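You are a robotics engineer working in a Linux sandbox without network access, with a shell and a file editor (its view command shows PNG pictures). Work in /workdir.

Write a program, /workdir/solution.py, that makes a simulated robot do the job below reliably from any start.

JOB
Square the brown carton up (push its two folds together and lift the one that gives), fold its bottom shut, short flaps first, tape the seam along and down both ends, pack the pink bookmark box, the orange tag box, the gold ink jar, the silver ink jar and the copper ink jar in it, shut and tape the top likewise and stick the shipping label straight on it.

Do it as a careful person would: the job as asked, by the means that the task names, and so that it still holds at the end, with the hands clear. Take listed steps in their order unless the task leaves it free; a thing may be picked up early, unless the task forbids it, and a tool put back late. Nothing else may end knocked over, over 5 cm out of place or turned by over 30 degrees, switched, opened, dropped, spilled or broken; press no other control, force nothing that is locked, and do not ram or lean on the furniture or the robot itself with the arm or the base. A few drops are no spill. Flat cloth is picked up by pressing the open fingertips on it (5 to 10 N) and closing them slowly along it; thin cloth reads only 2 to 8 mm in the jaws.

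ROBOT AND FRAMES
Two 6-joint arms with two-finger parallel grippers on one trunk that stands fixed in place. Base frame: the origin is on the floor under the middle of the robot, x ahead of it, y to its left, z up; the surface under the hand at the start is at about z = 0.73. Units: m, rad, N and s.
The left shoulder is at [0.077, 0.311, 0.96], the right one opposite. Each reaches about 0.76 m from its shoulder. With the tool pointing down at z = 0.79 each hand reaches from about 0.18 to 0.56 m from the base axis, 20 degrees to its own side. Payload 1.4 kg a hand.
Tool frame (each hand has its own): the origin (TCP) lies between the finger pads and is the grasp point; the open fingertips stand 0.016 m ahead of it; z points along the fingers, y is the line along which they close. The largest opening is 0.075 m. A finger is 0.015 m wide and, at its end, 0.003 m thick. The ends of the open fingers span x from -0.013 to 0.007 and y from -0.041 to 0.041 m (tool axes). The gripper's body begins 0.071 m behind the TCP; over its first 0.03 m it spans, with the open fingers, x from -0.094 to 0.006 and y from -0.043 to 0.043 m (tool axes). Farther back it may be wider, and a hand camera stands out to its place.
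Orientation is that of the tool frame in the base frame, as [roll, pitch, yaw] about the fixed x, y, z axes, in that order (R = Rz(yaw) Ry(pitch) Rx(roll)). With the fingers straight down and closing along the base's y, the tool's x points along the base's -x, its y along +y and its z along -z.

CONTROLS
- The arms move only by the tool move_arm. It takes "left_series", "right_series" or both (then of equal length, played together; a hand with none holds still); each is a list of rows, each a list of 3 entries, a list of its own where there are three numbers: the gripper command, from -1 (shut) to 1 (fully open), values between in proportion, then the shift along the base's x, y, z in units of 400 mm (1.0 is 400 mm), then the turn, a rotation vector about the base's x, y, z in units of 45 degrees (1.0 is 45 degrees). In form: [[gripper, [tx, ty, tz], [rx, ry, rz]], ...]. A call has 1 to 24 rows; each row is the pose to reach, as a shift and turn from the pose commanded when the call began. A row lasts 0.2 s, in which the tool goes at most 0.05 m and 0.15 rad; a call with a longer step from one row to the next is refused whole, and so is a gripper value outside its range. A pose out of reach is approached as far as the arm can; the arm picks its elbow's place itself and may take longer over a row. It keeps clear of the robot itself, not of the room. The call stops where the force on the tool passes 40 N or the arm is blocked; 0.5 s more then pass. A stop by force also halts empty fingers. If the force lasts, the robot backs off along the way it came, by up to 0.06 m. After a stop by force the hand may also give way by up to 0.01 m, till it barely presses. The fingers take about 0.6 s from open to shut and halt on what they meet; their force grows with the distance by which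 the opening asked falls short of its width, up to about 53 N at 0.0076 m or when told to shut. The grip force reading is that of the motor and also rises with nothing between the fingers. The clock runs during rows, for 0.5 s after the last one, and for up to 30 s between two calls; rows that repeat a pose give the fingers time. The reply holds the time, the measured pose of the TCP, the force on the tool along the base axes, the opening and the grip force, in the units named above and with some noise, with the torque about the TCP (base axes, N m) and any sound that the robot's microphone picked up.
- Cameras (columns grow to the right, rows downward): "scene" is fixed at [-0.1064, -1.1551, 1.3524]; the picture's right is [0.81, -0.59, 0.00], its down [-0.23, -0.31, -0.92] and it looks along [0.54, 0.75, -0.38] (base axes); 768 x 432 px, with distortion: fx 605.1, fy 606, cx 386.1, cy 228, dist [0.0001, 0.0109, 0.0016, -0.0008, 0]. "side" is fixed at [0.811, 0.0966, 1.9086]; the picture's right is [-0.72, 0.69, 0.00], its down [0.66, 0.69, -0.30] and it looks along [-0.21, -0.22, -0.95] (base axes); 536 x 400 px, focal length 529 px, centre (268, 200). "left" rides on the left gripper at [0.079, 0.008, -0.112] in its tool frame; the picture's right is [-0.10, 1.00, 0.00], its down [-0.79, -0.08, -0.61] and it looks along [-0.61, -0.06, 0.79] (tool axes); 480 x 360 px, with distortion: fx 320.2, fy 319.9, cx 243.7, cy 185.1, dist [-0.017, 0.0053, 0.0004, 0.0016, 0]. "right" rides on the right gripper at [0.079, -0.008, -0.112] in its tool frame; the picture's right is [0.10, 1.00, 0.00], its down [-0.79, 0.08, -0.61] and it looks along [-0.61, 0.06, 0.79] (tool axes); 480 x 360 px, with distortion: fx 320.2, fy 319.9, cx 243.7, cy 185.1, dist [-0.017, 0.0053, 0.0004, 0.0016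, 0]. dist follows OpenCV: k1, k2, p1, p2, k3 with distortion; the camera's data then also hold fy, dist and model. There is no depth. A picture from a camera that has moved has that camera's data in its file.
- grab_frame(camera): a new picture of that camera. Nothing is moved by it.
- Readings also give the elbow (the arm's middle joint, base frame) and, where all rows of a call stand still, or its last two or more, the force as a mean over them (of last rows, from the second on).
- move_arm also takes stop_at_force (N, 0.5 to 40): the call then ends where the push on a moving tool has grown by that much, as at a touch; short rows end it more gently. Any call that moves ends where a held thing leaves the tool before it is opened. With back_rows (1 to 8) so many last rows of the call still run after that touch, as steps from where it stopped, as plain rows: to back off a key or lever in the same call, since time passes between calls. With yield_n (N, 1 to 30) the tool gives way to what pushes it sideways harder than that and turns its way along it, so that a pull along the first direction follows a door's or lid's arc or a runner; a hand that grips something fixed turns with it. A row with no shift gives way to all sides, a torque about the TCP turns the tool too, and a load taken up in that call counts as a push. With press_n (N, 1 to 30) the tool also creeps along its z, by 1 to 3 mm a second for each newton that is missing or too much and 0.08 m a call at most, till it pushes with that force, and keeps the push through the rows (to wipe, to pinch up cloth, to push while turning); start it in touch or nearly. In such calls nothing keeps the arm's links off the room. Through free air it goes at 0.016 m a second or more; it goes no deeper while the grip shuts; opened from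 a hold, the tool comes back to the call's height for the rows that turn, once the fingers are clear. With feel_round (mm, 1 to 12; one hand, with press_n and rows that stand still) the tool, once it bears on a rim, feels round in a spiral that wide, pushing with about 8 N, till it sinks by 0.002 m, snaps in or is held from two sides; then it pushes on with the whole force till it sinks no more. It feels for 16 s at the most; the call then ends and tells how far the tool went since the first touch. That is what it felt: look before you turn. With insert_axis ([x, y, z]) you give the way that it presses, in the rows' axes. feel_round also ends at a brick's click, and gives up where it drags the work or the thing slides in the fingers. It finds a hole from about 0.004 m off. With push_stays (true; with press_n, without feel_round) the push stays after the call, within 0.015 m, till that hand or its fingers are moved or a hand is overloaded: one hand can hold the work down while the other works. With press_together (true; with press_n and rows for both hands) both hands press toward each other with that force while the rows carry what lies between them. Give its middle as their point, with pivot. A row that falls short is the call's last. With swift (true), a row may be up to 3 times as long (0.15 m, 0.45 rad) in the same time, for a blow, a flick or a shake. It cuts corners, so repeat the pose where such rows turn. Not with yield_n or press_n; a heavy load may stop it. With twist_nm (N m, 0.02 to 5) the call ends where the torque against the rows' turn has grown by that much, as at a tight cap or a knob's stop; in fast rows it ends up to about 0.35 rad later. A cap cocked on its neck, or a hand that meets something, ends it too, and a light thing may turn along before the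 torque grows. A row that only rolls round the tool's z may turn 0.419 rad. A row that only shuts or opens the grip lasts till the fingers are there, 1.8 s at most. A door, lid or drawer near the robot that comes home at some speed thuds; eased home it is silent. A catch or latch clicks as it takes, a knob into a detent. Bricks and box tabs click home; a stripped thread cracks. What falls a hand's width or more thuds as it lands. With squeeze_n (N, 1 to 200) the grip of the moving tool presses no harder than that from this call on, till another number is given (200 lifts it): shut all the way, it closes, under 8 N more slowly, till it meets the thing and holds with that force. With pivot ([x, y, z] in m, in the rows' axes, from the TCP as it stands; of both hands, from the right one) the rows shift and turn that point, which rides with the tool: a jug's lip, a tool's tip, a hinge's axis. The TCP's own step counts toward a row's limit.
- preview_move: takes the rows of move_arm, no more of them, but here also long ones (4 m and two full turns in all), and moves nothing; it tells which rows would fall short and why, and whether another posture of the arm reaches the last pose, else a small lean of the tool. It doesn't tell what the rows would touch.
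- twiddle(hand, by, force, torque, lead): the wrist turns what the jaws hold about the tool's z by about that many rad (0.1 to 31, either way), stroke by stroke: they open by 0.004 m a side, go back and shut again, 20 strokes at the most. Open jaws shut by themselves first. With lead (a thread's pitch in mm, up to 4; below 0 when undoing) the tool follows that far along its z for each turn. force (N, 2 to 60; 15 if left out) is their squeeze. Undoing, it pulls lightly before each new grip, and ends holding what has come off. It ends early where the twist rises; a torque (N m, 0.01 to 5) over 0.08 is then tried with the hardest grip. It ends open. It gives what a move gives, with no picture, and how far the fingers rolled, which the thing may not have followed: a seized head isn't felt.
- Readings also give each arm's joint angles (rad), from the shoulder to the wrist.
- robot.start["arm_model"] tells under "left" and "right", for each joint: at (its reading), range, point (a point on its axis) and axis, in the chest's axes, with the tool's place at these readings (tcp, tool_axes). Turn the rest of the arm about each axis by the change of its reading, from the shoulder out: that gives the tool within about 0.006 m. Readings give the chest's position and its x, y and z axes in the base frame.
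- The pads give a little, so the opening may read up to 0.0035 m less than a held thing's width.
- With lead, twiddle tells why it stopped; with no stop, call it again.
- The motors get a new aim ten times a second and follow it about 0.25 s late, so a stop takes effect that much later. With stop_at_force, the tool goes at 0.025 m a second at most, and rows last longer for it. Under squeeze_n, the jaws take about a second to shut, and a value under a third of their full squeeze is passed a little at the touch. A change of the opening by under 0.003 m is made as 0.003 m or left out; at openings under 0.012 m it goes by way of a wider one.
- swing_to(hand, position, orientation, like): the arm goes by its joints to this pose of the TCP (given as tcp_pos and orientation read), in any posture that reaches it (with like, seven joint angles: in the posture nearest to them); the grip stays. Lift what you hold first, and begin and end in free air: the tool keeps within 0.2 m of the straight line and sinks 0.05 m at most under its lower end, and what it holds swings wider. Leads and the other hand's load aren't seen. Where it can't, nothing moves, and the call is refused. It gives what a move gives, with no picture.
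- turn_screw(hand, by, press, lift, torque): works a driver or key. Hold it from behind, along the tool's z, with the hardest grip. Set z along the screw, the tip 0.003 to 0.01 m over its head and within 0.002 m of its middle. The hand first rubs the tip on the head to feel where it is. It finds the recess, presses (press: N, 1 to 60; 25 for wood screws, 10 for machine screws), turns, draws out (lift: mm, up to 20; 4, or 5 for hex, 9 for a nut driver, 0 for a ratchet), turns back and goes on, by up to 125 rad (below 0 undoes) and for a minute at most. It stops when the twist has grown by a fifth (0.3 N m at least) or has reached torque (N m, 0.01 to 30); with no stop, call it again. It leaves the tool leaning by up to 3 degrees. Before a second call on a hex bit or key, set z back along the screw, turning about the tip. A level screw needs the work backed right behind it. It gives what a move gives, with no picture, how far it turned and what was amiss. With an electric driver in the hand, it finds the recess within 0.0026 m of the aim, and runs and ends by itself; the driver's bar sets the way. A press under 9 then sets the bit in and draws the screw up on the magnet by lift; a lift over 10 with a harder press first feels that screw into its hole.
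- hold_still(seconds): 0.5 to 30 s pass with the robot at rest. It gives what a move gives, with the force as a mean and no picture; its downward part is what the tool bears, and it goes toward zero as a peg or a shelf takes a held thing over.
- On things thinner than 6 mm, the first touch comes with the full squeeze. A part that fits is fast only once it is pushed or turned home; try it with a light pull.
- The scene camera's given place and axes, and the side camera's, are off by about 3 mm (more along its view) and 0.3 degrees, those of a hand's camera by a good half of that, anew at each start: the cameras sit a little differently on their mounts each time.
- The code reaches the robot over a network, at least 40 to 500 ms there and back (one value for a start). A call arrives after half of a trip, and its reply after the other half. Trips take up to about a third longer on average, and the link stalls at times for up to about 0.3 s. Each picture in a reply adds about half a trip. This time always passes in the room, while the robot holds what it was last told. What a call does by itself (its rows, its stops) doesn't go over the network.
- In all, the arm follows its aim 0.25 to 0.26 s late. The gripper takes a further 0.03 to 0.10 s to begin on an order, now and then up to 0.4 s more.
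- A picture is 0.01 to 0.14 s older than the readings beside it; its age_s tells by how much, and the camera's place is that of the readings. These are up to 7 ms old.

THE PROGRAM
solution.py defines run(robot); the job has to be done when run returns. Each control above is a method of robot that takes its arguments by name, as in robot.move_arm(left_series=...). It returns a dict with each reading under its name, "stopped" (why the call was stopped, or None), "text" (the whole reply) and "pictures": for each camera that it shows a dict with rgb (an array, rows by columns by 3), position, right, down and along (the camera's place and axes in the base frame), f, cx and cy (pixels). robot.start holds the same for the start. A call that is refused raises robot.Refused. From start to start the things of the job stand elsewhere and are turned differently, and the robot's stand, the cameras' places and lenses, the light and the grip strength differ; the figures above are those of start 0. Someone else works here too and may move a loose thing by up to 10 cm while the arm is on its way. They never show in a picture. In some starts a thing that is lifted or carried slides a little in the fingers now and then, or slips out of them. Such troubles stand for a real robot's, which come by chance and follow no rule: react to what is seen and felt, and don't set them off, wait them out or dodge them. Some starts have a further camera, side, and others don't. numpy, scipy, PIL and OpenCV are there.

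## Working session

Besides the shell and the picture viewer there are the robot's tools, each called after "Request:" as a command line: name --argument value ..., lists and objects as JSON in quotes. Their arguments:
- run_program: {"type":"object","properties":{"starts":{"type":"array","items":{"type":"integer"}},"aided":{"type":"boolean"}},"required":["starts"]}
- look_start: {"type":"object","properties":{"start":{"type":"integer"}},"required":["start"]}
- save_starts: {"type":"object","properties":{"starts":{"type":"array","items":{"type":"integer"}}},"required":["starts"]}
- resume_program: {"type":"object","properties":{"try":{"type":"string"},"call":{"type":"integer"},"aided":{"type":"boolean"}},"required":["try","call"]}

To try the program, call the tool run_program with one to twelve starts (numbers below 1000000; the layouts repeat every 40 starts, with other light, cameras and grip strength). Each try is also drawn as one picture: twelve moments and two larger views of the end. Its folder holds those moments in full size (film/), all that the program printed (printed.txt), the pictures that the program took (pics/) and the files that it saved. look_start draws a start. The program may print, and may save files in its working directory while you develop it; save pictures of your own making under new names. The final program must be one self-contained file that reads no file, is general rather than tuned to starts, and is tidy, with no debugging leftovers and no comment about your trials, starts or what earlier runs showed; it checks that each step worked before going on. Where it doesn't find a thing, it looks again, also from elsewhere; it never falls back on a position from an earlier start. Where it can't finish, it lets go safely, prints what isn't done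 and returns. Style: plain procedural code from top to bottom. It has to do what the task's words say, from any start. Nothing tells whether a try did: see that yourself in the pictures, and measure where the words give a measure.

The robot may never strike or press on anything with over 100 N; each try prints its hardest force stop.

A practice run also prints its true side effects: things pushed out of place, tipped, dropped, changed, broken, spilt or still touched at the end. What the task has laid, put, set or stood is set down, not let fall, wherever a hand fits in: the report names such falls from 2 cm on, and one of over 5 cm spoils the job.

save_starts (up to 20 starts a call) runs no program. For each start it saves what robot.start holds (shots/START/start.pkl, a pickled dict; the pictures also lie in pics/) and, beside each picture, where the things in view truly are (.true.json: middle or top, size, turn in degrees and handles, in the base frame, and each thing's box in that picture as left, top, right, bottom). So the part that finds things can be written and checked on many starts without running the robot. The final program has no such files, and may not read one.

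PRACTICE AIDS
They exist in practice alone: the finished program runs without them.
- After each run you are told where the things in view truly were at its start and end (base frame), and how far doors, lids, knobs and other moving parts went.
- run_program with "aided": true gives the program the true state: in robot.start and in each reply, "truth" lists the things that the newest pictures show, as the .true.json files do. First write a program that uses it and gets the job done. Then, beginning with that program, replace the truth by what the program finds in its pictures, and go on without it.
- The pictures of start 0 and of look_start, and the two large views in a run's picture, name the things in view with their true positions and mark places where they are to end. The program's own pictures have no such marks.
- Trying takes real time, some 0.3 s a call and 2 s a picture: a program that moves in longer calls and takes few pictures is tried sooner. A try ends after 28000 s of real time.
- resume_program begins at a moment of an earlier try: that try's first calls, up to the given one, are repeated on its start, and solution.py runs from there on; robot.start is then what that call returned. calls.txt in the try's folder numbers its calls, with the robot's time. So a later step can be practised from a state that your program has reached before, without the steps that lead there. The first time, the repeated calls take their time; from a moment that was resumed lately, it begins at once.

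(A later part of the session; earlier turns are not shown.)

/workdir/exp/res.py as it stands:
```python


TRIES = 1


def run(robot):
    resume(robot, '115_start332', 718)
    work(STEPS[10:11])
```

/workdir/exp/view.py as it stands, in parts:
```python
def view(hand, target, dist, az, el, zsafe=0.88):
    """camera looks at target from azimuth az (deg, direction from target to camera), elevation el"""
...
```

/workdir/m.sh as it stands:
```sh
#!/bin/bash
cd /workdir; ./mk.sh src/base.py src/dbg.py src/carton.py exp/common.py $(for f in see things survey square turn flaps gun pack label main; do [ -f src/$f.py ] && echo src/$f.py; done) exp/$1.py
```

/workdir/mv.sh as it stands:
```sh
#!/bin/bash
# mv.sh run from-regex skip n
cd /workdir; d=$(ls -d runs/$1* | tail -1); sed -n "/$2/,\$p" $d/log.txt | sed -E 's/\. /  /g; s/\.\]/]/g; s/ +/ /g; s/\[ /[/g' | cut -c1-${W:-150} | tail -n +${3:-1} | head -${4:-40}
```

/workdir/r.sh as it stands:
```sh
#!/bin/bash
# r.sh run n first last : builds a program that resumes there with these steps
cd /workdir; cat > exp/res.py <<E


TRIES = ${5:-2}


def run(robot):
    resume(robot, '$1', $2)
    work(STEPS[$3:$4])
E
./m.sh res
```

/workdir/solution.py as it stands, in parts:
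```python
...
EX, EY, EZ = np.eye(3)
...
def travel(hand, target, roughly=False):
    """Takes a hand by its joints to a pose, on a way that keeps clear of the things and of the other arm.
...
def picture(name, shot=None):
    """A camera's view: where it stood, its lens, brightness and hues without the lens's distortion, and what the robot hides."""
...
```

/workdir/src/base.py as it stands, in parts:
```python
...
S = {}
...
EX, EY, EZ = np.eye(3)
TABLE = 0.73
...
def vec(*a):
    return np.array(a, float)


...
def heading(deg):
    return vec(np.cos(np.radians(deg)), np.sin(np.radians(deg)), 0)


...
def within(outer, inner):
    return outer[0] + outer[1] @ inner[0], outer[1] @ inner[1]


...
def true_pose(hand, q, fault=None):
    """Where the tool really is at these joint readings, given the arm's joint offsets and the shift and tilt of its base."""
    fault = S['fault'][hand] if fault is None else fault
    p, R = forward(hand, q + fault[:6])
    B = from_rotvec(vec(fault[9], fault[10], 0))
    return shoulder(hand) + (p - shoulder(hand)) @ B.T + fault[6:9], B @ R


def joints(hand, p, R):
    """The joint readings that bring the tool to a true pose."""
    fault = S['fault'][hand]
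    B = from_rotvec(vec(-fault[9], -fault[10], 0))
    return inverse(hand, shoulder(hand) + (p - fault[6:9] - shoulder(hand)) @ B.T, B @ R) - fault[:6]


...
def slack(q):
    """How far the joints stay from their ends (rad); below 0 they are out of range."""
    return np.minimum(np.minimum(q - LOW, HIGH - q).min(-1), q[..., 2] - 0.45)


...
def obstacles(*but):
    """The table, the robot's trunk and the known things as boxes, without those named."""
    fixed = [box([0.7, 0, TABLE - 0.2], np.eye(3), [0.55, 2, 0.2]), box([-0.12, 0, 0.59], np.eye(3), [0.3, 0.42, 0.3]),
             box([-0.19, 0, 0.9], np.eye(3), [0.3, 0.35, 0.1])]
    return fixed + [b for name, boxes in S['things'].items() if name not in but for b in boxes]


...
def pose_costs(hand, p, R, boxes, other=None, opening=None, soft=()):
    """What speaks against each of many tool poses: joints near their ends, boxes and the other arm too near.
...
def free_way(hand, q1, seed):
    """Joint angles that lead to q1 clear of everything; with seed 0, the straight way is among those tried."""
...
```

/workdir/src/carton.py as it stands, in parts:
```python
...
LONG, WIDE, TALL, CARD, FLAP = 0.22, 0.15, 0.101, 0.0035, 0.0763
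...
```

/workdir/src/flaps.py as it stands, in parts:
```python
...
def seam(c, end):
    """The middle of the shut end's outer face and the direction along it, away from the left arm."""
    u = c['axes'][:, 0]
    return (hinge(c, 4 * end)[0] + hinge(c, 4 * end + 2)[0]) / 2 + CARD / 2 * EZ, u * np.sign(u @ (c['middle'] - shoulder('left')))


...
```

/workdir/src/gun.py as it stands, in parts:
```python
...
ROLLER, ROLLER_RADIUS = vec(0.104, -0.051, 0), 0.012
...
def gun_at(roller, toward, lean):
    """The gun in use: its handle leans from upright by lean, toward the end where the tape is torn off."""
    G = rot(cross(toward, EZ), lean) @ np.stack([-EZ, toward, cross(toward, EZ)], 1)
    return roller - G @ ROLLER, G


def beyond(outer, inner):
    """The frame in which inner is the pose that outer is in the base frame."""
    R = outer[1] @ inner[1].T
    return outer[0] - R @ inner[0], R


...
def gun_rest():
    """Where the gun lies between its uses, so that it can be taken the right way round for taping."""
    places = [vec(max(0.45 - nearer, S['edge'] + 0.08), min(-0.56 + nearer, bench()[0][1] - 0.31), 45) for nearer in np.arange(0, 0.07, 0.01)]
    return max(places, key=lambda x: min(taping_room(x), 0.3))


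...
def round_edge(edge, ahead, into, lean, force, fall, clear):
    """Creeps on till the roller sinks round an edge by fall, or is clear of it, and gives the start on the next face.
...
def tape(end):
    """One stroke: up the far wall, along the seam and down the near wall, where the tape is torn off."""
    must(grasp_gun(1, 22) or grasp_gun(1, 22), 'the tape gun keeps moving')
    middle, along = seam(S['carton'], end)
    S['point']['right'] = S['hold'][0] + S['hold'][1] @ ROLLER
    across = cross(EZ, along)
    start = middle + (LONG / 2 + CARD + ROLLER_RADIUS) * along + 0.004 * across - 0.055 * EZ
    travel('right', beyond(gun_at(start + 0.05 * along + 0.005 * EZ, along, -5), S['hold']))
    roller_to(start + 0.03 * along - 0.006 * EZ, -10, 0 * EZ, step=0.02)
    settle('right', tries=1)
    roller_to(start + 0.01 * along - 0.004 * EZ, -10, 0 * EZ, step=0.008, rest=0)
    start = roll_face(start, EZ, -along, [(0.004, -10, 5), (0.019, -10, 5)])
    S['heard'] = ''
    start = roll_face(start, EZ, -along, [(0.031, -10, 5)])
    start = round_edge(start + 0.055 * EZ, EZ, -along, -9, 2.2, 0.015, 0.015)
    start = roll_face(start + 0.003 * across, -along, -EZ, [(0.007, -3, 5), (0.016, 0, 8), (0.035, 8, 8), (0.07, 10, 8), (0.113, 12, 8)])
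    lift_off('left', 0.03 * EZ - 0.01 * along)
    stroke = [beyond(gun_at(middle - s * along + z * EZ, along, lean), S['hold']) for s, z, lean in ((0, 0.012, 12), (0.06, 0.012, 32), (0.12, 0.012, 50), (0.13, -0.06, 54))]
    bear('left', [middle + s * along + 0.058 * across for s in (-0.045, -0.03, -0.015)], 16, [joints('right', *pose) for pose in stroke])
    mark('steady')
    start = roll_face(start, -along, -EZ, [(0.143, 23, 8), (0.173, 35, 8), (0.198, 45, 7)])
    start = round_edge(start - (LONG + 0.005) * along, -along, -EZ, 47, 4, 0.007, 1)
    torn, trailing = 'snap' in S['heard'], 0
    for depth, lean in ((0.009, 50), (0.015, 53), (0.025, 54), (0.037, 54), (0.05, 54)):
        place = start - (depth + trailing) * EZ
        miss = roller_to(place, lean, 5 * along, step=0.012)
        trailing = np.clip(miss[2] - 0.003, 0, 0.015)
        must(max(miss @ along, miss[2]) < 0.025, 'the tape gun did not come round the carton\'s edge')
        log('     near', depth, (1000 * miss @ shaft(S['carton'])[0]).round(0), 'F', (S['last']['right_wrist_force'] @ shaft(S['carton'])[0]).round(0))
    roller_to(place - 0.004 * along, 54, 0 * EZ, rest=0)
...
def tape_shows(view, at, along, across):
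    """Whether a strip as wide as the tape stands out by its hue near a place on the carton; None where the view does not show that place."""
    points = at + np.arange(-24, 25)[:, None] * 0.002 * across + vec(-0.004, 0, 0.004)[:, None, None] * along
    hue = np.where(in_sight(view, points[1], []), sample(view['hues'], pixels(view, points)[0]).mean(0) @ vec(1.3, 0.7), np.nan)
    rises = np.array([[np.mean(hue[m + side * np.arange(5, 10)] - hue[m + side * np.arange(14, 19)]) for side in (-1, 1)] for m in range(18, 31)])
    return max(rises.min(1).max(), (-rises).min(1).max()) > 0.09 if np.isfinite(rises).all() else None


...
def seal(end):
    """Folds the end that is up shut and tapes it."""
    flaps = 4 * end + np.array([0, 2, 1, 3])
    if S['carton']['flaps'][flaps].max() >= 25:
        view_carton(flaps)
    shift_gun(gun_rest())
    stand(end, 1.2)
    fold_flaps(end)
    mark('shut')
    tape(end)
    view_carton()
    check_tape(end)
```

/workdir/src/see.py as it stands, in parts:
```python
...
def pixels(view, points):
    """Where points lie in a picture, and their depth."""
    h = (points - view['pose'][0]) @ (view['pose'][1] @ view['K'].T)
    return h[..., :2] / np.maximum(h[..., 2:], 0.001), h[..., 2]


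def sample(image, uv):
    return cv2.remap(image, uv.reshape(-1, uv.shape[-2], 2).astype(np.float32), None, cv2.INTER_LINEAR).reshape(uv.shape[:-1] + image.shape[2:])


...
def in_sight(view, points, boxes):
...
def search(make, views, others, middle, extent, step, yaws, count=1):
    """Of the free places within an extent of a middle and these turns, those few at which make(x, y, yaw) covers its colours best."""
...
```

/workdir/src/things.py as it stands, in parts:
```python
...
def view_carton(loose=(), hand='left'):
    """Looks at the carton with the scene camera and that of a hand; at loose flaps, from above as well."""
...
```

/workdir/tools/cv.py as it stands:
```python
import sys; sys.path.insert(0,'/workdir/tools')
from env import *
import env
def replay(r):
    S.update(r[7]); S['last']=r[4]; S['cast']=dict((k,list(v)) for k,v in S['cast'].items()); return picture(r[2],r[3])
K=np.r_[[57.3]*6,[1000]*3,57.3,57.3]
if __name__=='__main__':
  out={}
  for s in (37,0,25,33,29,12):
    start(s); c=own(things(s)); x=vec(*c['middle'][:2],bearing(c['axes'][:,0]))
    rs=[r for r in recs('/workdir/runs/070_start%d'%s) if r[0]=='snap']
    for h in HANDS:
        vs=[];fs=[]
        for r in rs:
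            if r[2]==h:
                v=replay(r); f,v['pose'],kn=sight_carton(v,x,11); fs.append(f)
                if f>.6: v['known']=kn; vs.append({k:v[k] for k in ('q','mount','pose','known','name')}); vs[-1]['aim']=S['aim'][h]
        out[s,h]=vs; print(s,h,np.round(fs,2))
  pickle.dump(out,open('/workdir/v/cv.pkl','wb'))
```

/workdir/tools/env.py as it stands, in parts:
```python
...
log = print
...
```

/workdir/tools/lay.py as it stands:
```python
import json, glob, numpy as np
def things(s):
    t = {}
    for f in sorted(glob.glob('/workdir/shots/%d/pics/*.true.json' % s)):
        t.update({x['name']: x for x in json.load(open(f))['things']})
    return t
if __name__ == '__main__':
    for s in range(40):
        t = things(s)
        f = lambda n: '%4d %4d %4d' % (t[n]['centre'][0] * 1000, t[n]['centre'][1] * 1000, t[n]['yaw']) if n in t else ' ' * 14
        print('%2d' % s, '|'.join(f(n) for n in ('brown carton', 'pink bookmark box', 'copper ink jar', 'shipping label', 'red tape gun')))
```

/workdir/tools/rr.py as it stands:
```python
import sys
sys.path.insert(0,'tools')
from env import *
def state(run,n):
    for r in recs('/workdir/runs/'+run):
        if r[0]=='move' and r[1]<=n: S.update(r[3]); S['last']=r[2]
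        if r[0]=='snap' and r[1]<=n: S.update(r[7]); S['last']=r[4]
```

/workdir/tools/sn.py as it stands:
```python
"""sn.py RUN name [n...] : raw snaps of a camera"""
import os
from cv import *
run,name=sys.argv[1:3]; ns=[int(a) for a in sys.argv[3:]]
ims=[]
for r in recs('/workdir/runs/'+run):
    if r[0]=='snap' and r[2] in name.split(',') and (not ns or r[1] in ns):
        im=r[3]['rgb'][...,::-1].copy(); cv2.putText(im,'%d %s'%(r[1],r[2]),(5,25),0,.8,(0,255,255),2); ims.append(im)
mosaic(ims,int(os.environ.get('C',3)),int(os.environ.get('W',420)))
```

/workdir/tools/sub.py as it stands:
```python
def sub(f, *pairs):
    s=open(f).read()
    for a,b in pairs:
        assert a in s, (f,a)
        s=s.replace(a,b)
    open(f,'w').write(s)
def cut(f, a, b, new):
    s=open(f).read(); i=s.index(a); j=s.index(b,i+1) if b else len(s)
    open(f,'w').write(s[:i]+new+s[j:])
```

View /workdir/v/a.png

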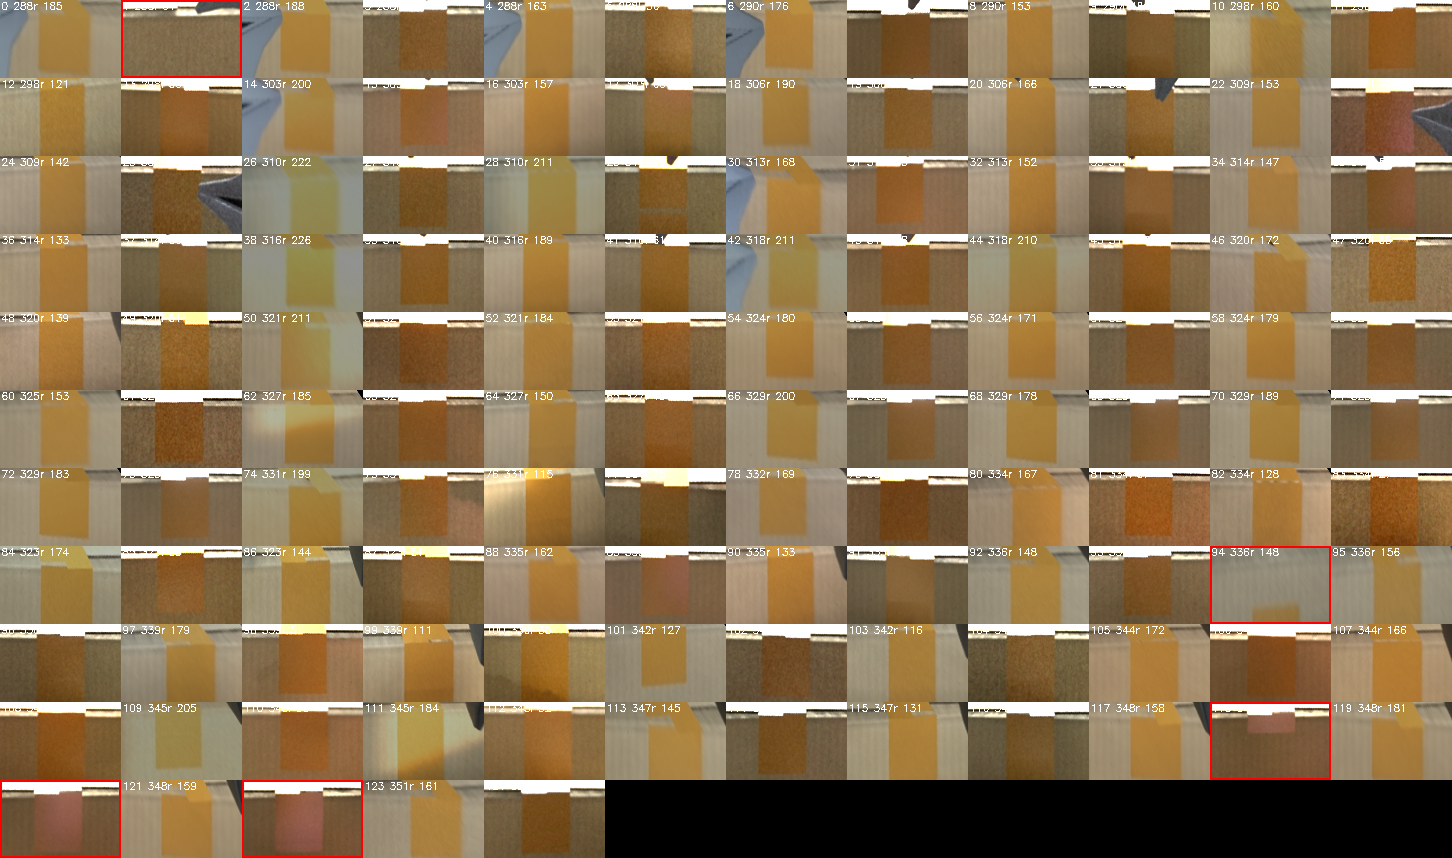

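```bash
cd /workdir && cat > /tmp/t4.py <<'E'
import pickle,numpy as np
K=pickle.load(open('/tmp/patches.pkl','rb'))
def score(h,depth,W):
    hue=h[depth+8-4:depth+8+5:4,12:109:2].mean(0)*W
    r=np.array([[np.mean(hue[m+s*np.arange(5,10)]-hue[m+s*np.arange(14,19)],0) for s in (-1,1)] for m in range(18,31)])
    return np.sqrt(np.maximum((r[:,0]*r[:,1]).sum(1),0)).max()
def old(h,depth):
    hue=h[depth+8-4:depth+8+5:4,12:109:2].mean(0)@[1.3,.7]
    r=np.array([[np.mean(hue[m+s*np.arange(5,10)]-hue[m+s*np.arange(14,19)]) for s in (-1,1)] for m in range(18,31)])
    return max(r.min(1).max(),(-r).min(1).max())
for W in ((1,1),(1.3,.7)):
  a=sorted((round(score(k[5],d,np.array(W)),3),round(old(k[5],d),2),i,d) for i,k in enumerate(K) for d in (18,32))
  print(W,[tuple(map(float,x)) for x in a[:16]])
E
python3 /tmp/t4.py
```

```text
(1, 1) [(0.002, 0.0, 94.0, 32.0), (0.005, 0.0, 94.0, 18.0), (0.007, 0.0, 1.0, 32.0), (0.007, 0.01, 1.0, 18.0), (0.027, 0.02, 118.0, 32.0), (0.142, 0.19, 89.0, 32.0), (0.152, 0.19, 89.0, 18.0), (0.154, 0.05, 118.0, 18.0), (0.163, 0.08, 122.0, 18.0), (0.164, 0.21, 87.0, 32.0), (0.167, 0.22, 87.0, 18.0), (0.178, 0.24, 9.0, 32.0), (0.185, 0.24, 85.0, 32.0), (0.191, 0.26, 13.0, 32.0), (0.192, 0.03, 122.0, 32.0), (0.192, 0.26, 9.0, 18.0)]
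(1.3, 0.7) [(0.002, 0.0, 94.0, 32.0), (0.006, 0.0, 94.0, 18.0), (0.006, 0.01, 1.0, 18.0), (0.009, 0.0, 1.0, 32.0), (0.017, 0.02, 118.0, 32.0), (0.157, 0.05, 118.0, 18.0), (0.166, 0.21, 87.0, 32.0), (0.169, 0.22, 87.0, 18.0), (0.182, 0.24, 9.0, 32.0), (0.183, 0.24, 85.0, 32.0), (0.186, 0.25, 104.0, 32.0), (0.194, 0.19, 89.0, 32.0), (0.194, 0.26, 13.0, 32.0), (0.199, 0.26, 9.0, 18.0), (0.209, 0.03, 122.0, 32.0), (0.209, 0.08, 122.0, 18.0)]
```

```bash
cd /workdir && cat > /tmp/e2.py <<'E'
exec(open('tools/sub.py').read())
sub('src/gun.py',
("""    hue = np.where(in_sight(view, points[1], []), sample(view['hues'], pixels(view, points)[0]).mean(0) @ vec(1.3, 0.7), np.nan)
    rises = np.array([[np.mean(hue[m + side * np.arange(5, 10)] - hue[m + side * np.arange(14, 19)]) for side in (-1, 1)] for m in range(18, 31)])
    return max(rises.min(1).max(), (-rises).min(1).max()) > 0.09 if np.isfinite(rises).all() else None
""","""    if not in_sight(view, points[1], []).all():
        return None
    hue = sample(view['hues'], pixels(view, points)[0]).mean(0) * vec(1.3, 0.7)
    rises = np.array([[(hue[m + side * np.arange(5, 10)] - hue[m + side * np.arange(14, 19)]).mean(0) for m in range(18, 31)] for side in (-1, 1)])
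    return bool((rises[0] * rises[1]).sum(1).max() > 0.07 ** 2)
"""),
("start = round_edge(start - (LONG + 0.005) * along, -along", "start = round_edge(start - (LONG + 0.005) * along - 0.004 * across, -along"))
E
python3 /tmp/e2.py; cat > /tmp/t5.py <<'E'
exec(open('tools/rr.py').read())
import re
def desc(q):
    p,G=within(true_pose('right',q),S['hold']); 
    return '%s roll %s roller %s nose %s'%(np.degrees(q).round(0),(1000*p).round(0),(1000*(p+G@ROLLER)).round(0),G[:,0].round(1))
for run in ('119_start340','119_start345','119_start339'):
    L=open('runs/%s/log.txt'%run).read()
    n=int(re.search(r'MARK shut (\d+)',L).group(1))
    for k in range(n+5,n+14):
        state(run,k)
        if S['taken']: break
    print(run,'edge',S['edge'],gun_rest(),S['carton']['middle'])
    middle, along = seam(S['carton'], 0)
    start = middle + (LONG / 2 + CARD + ROLLER_RADIUS) * along - 0.055 * EZ
    tgt=beyond(gun_at(start + 0.05 * along + 0.005 * EZ, along, -5), S['hold'])
    if run.endswith('340'):
      for q in free_way('right',joints('right',*tgt),0)[::3]: print('  ',desc(q))
    x=S['at']['gun']
    for dx,dy in ((-.04,.06),(0,.08),(0.02,0.08)):
      for hd in (-75,-95,-115):
        via=beyond(gun_at(vec(x[0]+dx,x[1]+dy,TABLE+0.05),heading(hd),-5),S['hold'])
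        q=joints('right',*via); print(dx,dy,hd,'slack %.2f'%slack(q),'cost %.1f'%pose_costs('right',via[0][None],via[1][None],obstacles())[0],np.degrees(q).round(0))
E
python3 /tmp/t5.py
```

```text
119_start340 edge 0.2380350499805657 [ 0.45 -0.56 45.  ] [ 0.417 -0.193  0.857]
travel right 0.009 [0.013 0.048]
   [-54.  63.  52.  69.  23.  70.] roll [ 451. -551.  819.] roller [ 556. -503.  825.] nose [0.6 0.8 0. ]
   [-53.  58.  61.  60.  29.  54.] roll [ 433. -529.  821.] roller [ 518. -453.  840.] nose [0.4 0.9 0. ]
   [-50.  52.  68.  50.  34.  37.] roll [ 431. -509.  830.] roller [ 484. -407.  847.] nose [ 0.1  1.  -0.1]
   [-42.  43.  58.  54.  39.  22.] roll [ 472. -485.  924.] roller [ 482. -369.  918.] nose [-0.2  0.9 -0.4]
   [-34.  37.  52.  50.  45.   6.] roll [ 522. -456.  981.] roller [ 499. -351.  937.] nose [-0.3  0.6 -0.7]
   [-27.  32.  77.  23.  50.  -9.] roll [ 563. -420.  922.] roller [ 527. -339.  847.] nose [-0.2  0.4 -0.9]
   [-22.  35.  76.  25.  55. -26.] roll [ 580. -386.  898.] roller [ 534. -327.  810.] nose [-0.2  0.2 -1. ]
   [-17.  37.  58.  45.  59. -42.] roll [ 598. -344.  959.] roller [ 552. -306.  860.] nose [-0.1  0.1 -1. ]
-0.04 0.06 -75 slack 0.54 cost 0.0 [-48.  14. 110.  12.  57. -37.]
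-0.04 0.06 -95 slack 0.84 cost 0.0 [-46.   4. 127.  -9.  39. -17.]
-0.04 0.06 -115 slack 0.67 cost 0.0 [-39.  -5. 137. -17.  15.  -5.]
0 0.08 -75 slack 0.62 cost 0.0 [-42.  17. 108.   5.  52. -30.]
0 0.08 -95 slack 0.89 cost 0.0 [-39.   7. 124. -12.  32. -13.]
0 0.08 -115 slack 0.74 cost 0.0 [-32.   0. 132. -18.   8.  -2.]
0.02 0.08 -75 slack 0.65 cost 0.0 [-40.  20. 105.   4.  51. -28.]
0.02 0.08 -95 slack 0.96 cost 0.0 [-37.  10. 120. -12.  31. -12.]
0.02 0.08 -115 slack 0.81 cost 0.0 [-30.   4. 129. -18.   6.  -1.]
119_start345 edge 0.28862276716942603 [ 0.45 -0.56 45.  ] [ 0.441 -0.178  0.857]
-0.04 0.06 -75 slack 0.52 cost 0.0 [-50.  16. 109.  13.  58. -34.]
-0.04 0.06 -95 slack 0.83 cost 0.0 [-48.   5. 127. -10.  41. -13.]
-0.04 0.06 -115 slack 0.66 cost 0.0 [-42.  -4. 137. -18.  17.  -0.]
0 0.08 -75 slack 0.60 cost 0.0 [-44.  18. 108.   6.  54. -27.]
0 0.08 -95 slack 0.89 cost 0.0 [-41.   8. 124. -13.  34.  -9.]
0 0.08 -115 slack 0.72 cost 0.0 [-35.   1. 133. -20.  10.   3.]
0.02 0.08 -75 slack 0.63 cost 0.0 [-42.  21. 105.   5.  52. -24.]
0.02 0.08 -95 slack 0.95 cost 0.0 [-39.  11. 121. -13.  32.  -8.]
0.02 0.08 -115 slack 0.79 cost 0.0 [-33.   4. 130. -20.   8.   4.]
119_start339 edge 0.29003261993967255 [ 0.45 -0.56 45.  ] [ 0.434 -0.181  0.857]
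-0.04 0.06 -75 slack 0.52 cost 0.0 [-49.  14. 111.  11.  58. -34.]
-0.04 0.06 -95 slack 0.81 cost 0.0 [-47.   3. 128. -11.  40. -13.]
-0.04 0.06 -115 slack 0.64 cost 0.0 [-41.  -6. 138. -19.  17.  -0.]
0 0.08 -75 slack 0.60 cost 0.0 [-43.  16. 110.   3.  53. -26.]
0 0.08 -95 slack 0.86 cost 0.0 [-40.   6. 125. -14.  34.  -9.]
0 0.08 -115 slack 0.70 cost 0.0 [-33.  -1. 134. -21.   9.   3.]
0.02 0.08 -75 slack 0.63 cost 0.0 [-41.  19. 107.   2.  52. -24.]
0.02 0.08 -95 slack 0.92 cost 0.0 [-38.   9. 122. -15.  32.  -8.]
0.02 0.08 -115 slack 0.77 cost 0.0 [-31.   3. 131. -21.   8.   3.]
```

```bash
cd /workdir && cat > /tmp/e3.py <<'E'
exec(open('tools/sub.py').read())
sub('src/gun.py',
("""    travel('right', beyond(gun_at(start + 0.05 * along + 0.005 * EZ, along, -5), S['hold']))
""","""    travel('right', beyond(gun_at(vec(*gun_rest()[:2], TABLE + 0.05) + 0.06 * EY, heading(-95), -5), S['hold']))
    travel('right', beyond(gun_at(start + 0.05 * along + 0.005 * EZ, along, -5), S['hold']))
    log(picture('right')['name'])
"""))
E
python3 /tmp/e3.py; ./r.sh 119_start341 194 3 4; sed -i 's/^    work(STEPS/    S["attempt"] = 1\n    work(STEPS/' solution.py
```

```text
(no output)
```

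Request:
resume_program --try "119_start341" --call 194 --aided true

```text
start 341: the program ran to its end; ended at 825 s after 211 calls; force stops 0; side effects: none; picture: runs/122_start341/film.png
truly, at the start (base frame, m): brown carton middle [0.479, -0.189, 0.732], turned -91.0 degrees; pink bookmark box middle [0.395, 0.085, 0.746], turned -83.0 degrees; brown carton inside top [0.434, -0.188, 0.808], turned -91.0 degrees; orange tag box middle [0.48, 0.094, 0.75], turned -83.0 degrees; gold ink jar middle [0.55, 0.167, 0.754], turned -83.0 degrees; silver ink jar middle [0.557, 0.103, 0.754], turned -83.0 degrees; copper ink jar middle [0.564, 0.04, 0.754], turned -83.0 degrees; shipping label middle [0.669, 0.047, 0.805], turned -97.0 degrees; brown carton left bottom flap middle [0.395, -0.152, 0.738], turned to 0.0 degrees (shut 90.0, open 0.0); brown carton front bottom flap middle [0.39, -0.187, 0.732], turned to 0.0 degrees (shut 90.0, open 0.0); brown carton left wall middle [0.48, -0.154, 0.738], turned to 2.0 degrees (shut 90.0, open 0.0); brown carton back bottom flap middle [0.387, -0.337, 0.741], turned to 0.0 degrees (shut 90.0, open 0.0); brown carton left top flap middle [0.565, -0.155, 0.738], turned to 0.0 degrees (shut 90.0, open 0.0); brown carton right bottom flap middle [0.39, -0.372, 0.734], turned to -0.0 degrees (shut 90.0, open 0.0); brown carton back wall middle [0.476, -0.339, 0.741], turned to 178.0 degrees (shut 90.0, open 0.0); brown carton front top flap middle [0.568, -0.191, 0.732], turned to 0.0 degrees (shut 90.0, open 0.0)
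truly, at the end (base frame, m): brown carton middle [0.486, -0.146, 0.856], turned 140.0 degrees; pink bookmark box middle [0.395, 0.085, 0.746], turned -83.0 degrees; brown carton inside top [0.437, -0.205, 0.901], turned 140.0 degrees; orange tag box middle [0.48, 0.094, 0.75], turned -83.0 degrees; gold ink jar middle [0.55, 0.167, 0.754], turned -83.0 degrees; silver ink jar middle [0.557, 0.103, 0.754], turned -83.0 degrees; copper ink jar middle [0.564, 0.04, 0.754], turned -83.0 degrees; shipping label middle [0.669, 0.047, 0.805], turned -97.0 degrees; brown carton back wall middle [0.384, -0.26, 0.856], turned to 91.8 degrees (shut 90.0, open 0.0); brown carton back bottom flap middle [0.408, -0.231, 0.907], turned to 90.2 degrees (shut 90.0, open 0.0); brown carton left bottom flap middle [0.492, -0.25, 0.903], turned to 90.0 degrees (shut 90.0, open 0.0); brown carton left wall middle [0.52, -0.276, 0.856], turned to 88.2 degrees (shut 90.0, open 0.0); brown carton back top flap middle [0.384, -0.26, 0.768], turned to 0.1 degrees (shut 90.0, open 0.0); red tape gun middle [0.42, -0.6, 0.759], turned 43.0 degrees; brown carton right bottom flap middle [0.378, -0.156, 0.902], turned to 91.2 degrees (shut 90.0, open 0.0); brown carton front bottom flap middle [0.462, -0.175, 0.907], turned to 90.3 degrees (shut 90.0, open 0.0)
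truly, parts that move: brown carton left bottom flap turns from 90 (shut) to 0 (open) degrees: 0 at the start, -2.3 to 96.6 on the way, 90 at the end; brown carton front bottom flap turns from 90 (shut) to 0 (open) degrees: 0 at the start, -0.9 to 90.3 on the way, 90.3 at the end; brown carton left wall turns from 90 (shut) to 0 (open) degrees: 2 at the start, 2 to 135 on the way, 88.2 at the end; brown carton back bottom flap turns from 90 (shut) to 0 (open) degrees: 0 at the start, -2.8 to 90.3 on the way, 90.2 at the end; brown carton left top flap turns from 90 (shut) to 0 (open) degrees: 0 at the start, 0 to 0 on the way, 0 at the end; brown carton right bottom flap turns from 90 (shut) to 0 (open) degrees: -0 at the start, -4.6 to 172 on the way, 91.2 at the end; brown carton back wall turns from 90 (shut) to 0 (open) degrees: 178 at the start, 45 to 178 on the way, 91.8 at the end; brown carton front top flap turns from 90 (shut) to 0 (open) degrees: 0 at the start, 0 to 5.5 on the way, 1.7 at the end
While shutting and taping the bottom: the fingers missed the flap.
The carton is packed, taped and labelled.
```

```bash
cd /workdir; grep -n "STEP\|TROUBLE\|MARK\|see #\|tuck\|crease\|tape\|heard [a-z]" runs/122_start341/log.txt | cut -c1-200 | head -40; W=130 ./mv.sh 122_start341 'MARK shut ' 11 12; python3 tools/lat.py 122; C=3 W=480 python3 tools/sn.py 122_start341 right
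```

```text
2:STEP shutting and taping the bottom 194 409.9
13:  see #202 0 ['sc', 'le', 'ri'] found 0.81 [ 422. -207.  857.] yaw -42 open 91 [ 1. 12. -2. 78. -0.  0.  2. -2.] ERR [0. 3. 1.] rot [ 0. -0. -0.] open -0 flaps [ 0.  0. -1. 73.  0.  0.  2. -0.]
19:  see #206 0 ['sc', 'le'] found 0.77 [ 420. -206.  857.] yaw -43 open 91 [-2. 12. -1. 76.  0. -0.  2. -0.] ERR [-1.  3.  1.] rot [ 0. -0. -1.] open -0 flaps [ 0.  0. -1. 73.  0.  0.  2. -0.]
28:TROUBLE 211 the fingers missed the flap
38:STEP shutting and taping the bottom 218 471.0
49:  see #226 0 ['sc', 'le', 'ri'] found 0.85 [ 428. -207.  857.] yaw -40 open 90 [-1.  2. -1. 75.  1.  0.  1. -0.] ERR [1. 4. 1.] rot [ 0. -0. -0.] open 0 flaps [ 0.  0. -1. 73.  0.  0.  2. -0.]
55:  see #230 0 ['sc', 'le'] found 0.79 [ 428. -206.  857.] yaw -40 open 89 [-2.  2. -0. 74.  1. -0.  0. -0.] ERR [0. 4. 1.] rot [ 0. -0. -0.] open -0 flaps [ 0.  0. -1. 73.  0.  0.  2. -0.]
71:  see #242 0 ['sc', 'le'] found 0.75 [ 443. -202.  857.] yaw -47 open 87 [-1. -0. -0. 73.  2. -0.  1.  0.] ERR [-0.  4.  1.] rot [ 0.  0. -0.] open 0 flaps [ 0.  1. -1. 73.  0.  0.  2. -0.]
74:crease 3 cost 0.1 [0. 0. 0. 0. 0. 0. 0.]
90:  see #257 0 ['sc', 'le'] found 0.77 [ 443. -202.  857.] yaw -49 open 87 [-1. -1. -1. 88.  1. -0.  1.  1.] ERR [-0.  4.  1.] rot [ 0. -0. -0.] open 0 flaps [  0.   1.  -1. 120.   0.   0.   1.  -0.]
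93:MARK creased 259
94:tuck 1 cost 1.6 [0. 0. 0. 0. 0. 1. 2. 2. 2. 2. 1. 1. 1. 0.]
112:  see #276 0 ['sc'] found 0.82 [ 429. -201.  857.] yaw -50 open 90 [-1. 98. -2. 88.  1.  1.  4.  2.] ERR [-3. -2.  1.] rot [ 0. -0. -2.] open 2 flaps [ 0. 96. -1. 91.  0.  0.  1. -0.]
113:tuck 0 cost 0.0 [0. 0. 0. 0. 0. 0. 0. 0. 0. 0. 0. 0. 0.]
129:  see #291 0 ['sc'] found 0.82 [ 425. -206.  857.] yaw -45 open 90 [86. 90. -2. 90.  1.  1.  4.  2.] ERR [-3. -1.  1.] rot [-0.  0. -2.] open 2 flaps [77. 89. -1. 91.  0.  0.  1. -0.]
138:  see #298 0 ['sc'] found 0.86 [ 424. -205.  857.] yaw -44 open 90 [90. 90. -2. 90.  1.  1.  4.  3.] ERR [-3. -2.  1.] rot [-0.  0. -1.] open 2 flaps [90. 90. -1. 91.  0.  0.  1. -0.]
139:MARK first 299
140:tuck 2 cost 0.0 [0. 0. 0. 0. 0. 0. 0. 0. 0. 0. 0. 0. 0.]
160:  see #318 0 ['sc'] found 0.89 [ 424. -206.  857.] yaw -44 open 90 [90. 90. 43. 90.  1.  1.  4.  3.] ERR [-4. -3.  1.] rot [ 0.  0. -2.] open 2 flaps [90. 90. 43. 91.  0.  0.  1. -0.]
178:  see #330 0 ['sc', 'ri'] found 0.84 [ 428. -197.  857.] yaw -43 open 90 [ 88. 108.  61.  90.   1.   1.   2.   2.] ERR [-0.  4.  1.] rot [-0.  0. -1.] open 1 flaps [90. 90. 88. 91.  0.  0.  1. -0.
179:MARK shut 331
241:MARK steady 367
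281:heard ripripripripripripripripripripripsnap
294:  see #395 0 ['sc', 'le'] found 0.78 [ 432. -199.  857.] yaw -41 open 90 [90. 90. 90. 90.  3.  1. -0.  1.] ERR [-3.  4.  1.] rot [-0. -0. -0.] open 1 flaps [90. 90. 90. 91.  0.  0.  1. -0.]
303:  tape wall right [True, True]
309:  tape wall left [True, True]
310:  tape top [[None, None, True], [None, None, True], [None, None, True], [None, None, True], [None, None, True], [None, None, True], [None, True, True]]
311:MARK shutting and taping the bottom 405
travel right 0.0 [0.013 0.036]
 #340 r [445 -441 781] e [-5 59 1] F [3 -3 -5] w21.9/58 
 #341 r [451 -501 779] e [1 -1 -1] F [4 -3 -5] w21.9/58 
travel right 0.009 [0.036 0.048]
 #342 r [564 -312 867] e [5 3 7] F [-6 3 -6] w21.9/58 
right
 #344 r [541 -298 852] e [-3 3 3] F [-1 1 -2] w21.9/58 
 #345 r [543 -302 847] e [-1 -0 -2] F [-6 4 -5] w21.9/58 
 #346 r [530 -287 844] e [1 1 -7] F [5 -2 -2] w21.9/58 
 #347 r [525 -282 850] e [3 -1 -9] F [8 -6 -4] w21.9/58 
 off 4 [3 1 -9]
 #348 r [524 -281 863] e [2 -0 -11] F [5 -5 -6] w21.9/58 
341 380 true   9  -1   2   6   3   6  meas   5   3   4   5  -5  -4  carton   1   3   6  arm+hold   3  -2   4
true [ 8.9 -1.3  1.5  6.   3.2  5.8] [0. 0. 0. 0. 0. 0.]
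meas [ 4.9  3.4  4.5  4.6 -4.5 -4.1] [0. 0. 0. 0. 0. 0.]
carton [0.7 0.  0.8 2.9 5.5 5.6] [0. 0. 0. 0. 0. 0.]
arm [ 3.3 -4.7 -3.8 -1.5  2.2  4.3] [0. 0. 0. 0. 0. 0.]
```

View /workdir/v/a.png

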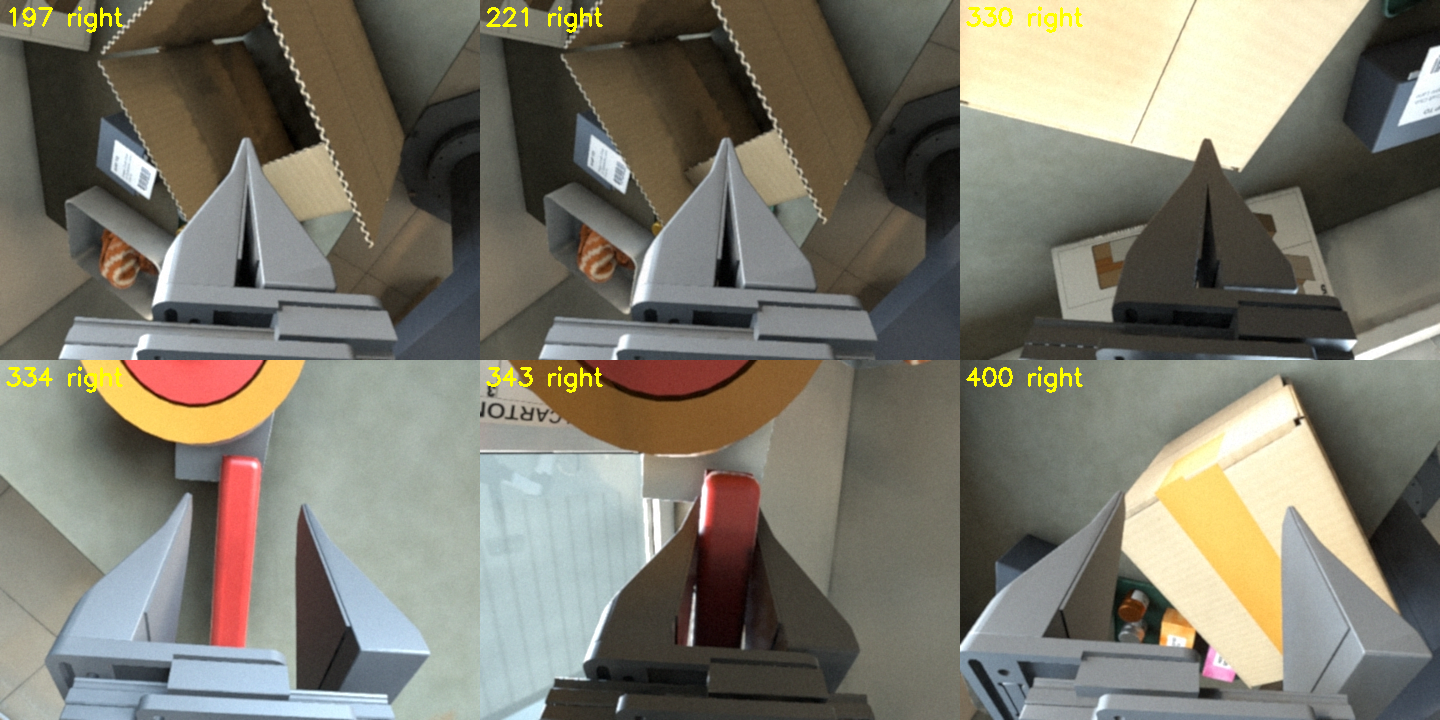

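```bash
cd /workdir && cat > /tmp/e4.py <<'E'
exec(open('tools/sub.py').read())
sub('src/gun.py',
("    log(picture('right')['name'])\n", ""),
("""    flaps = 4 * end + np.array([0, 2, 1, 3])
    if S['carton']['flaps'][flaps].max() >= 25:
        view_carton(flaps)
""","""    folded = [k for k in 4 * end + np.array([0, 2, 1, 3]) if S['carton']['flaps'][k] >= 25]
    if folded:
        view_carton(folded)
"""))
E
python3 /tmp/e4.py; ./m.sh full; (OMP_NUM_THREADS=1 LIM=12 python3 tools/dry.py 32 35 2>&1 | tail -5 | cut -c1-250) & (OMP_NUM_THREADS=1 LIM=12 python3 tools/dry.py 1 39 2>&1 | tail -5 | cut -c1-250); wait
```

```text
    ~~~~~~~~~~~^^
  File "solution.py", line 1351, in view_carton
    see_carton(loose, 'right', above)
    ~~~~~~~~~~^^^^^^^^^^^^^^^^^^^^^^^
TypeError: one.<locals>.see() takes from 0 to 2 positional arguments but 3 were given
    ~~~~~~~~~~~^^
  File "solution.py", line 1351, in view_carton
    see_carton(loose, 'right', above)
    ~~~~~~~~~~^^^^^^^^^^^^^^^^^^^^^^^
TypeError: one.<locals>.see() takes from 0 to 2 positional arguments but 3 were given
```

```bash
cd /workdir && sed -i -E 's/def see\(loose=\(\), free=None\)/def see(loose=(), free=None, more=())/' tools/dry.py; grep -n "def see" tools/dry.py; (OMP_NUM_THREADS=1 LIM=12 python3 tools/dry.py 32 35 2>&1 | tail -5 | cut -c1-250) & (OMP_NUM_THREADS=1 LIM=12 python3 tools/dry.py 1 39 2>&1 | tail -5 | cut -c1-250); wait
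```

```text
43:    def see(loose=(),free=None):
    ~~~~~~~~~~~^^
  File "solution.py", line 1351, in view_carton
    see_carton(loose, 'right', above)
    ~~~~~~~~~~^^^^^^^^^^^^^^^^^^^^^^^
TypeError: one.<locals>.see() takes from 0 to 2 positional arguments but 3 were given
    ~~~~~~~~~~~^^
  File "solution.py", line 1351, in view_carton
    see_carton(loose, 'right', above)
    ~~~~~~~~~~^^^^^^^^^^^^^^^^^^^^^^^
TypeError: one.<locals>.see() takes from 0 to 2 positional arguments but 3 were given
```

```bash
cd /workdir && sed -i 's/def see(loose=(),free=None)/def see(loose=(),free=None,more=())/' tools/dry.py; (OMP_NUM_THREADS=1 LIM=12 python3 tools/dry.py 32 35 2>&1 | tail -5 | cut -c1-250) & (OMP_NUM_THREADS=1 LIM=12 python3 tools/dry.py 1 39 2>&1 | tail -5 | cut -c1-250); wait
```

```text
32 543c 1144s 21s tu1:22 paor:18 |   
35 578c 1197s 24s rerp:35 paor:17 |   
 1 592c 1213s 26s  |   
39 596c 1233s 26s  |   
```

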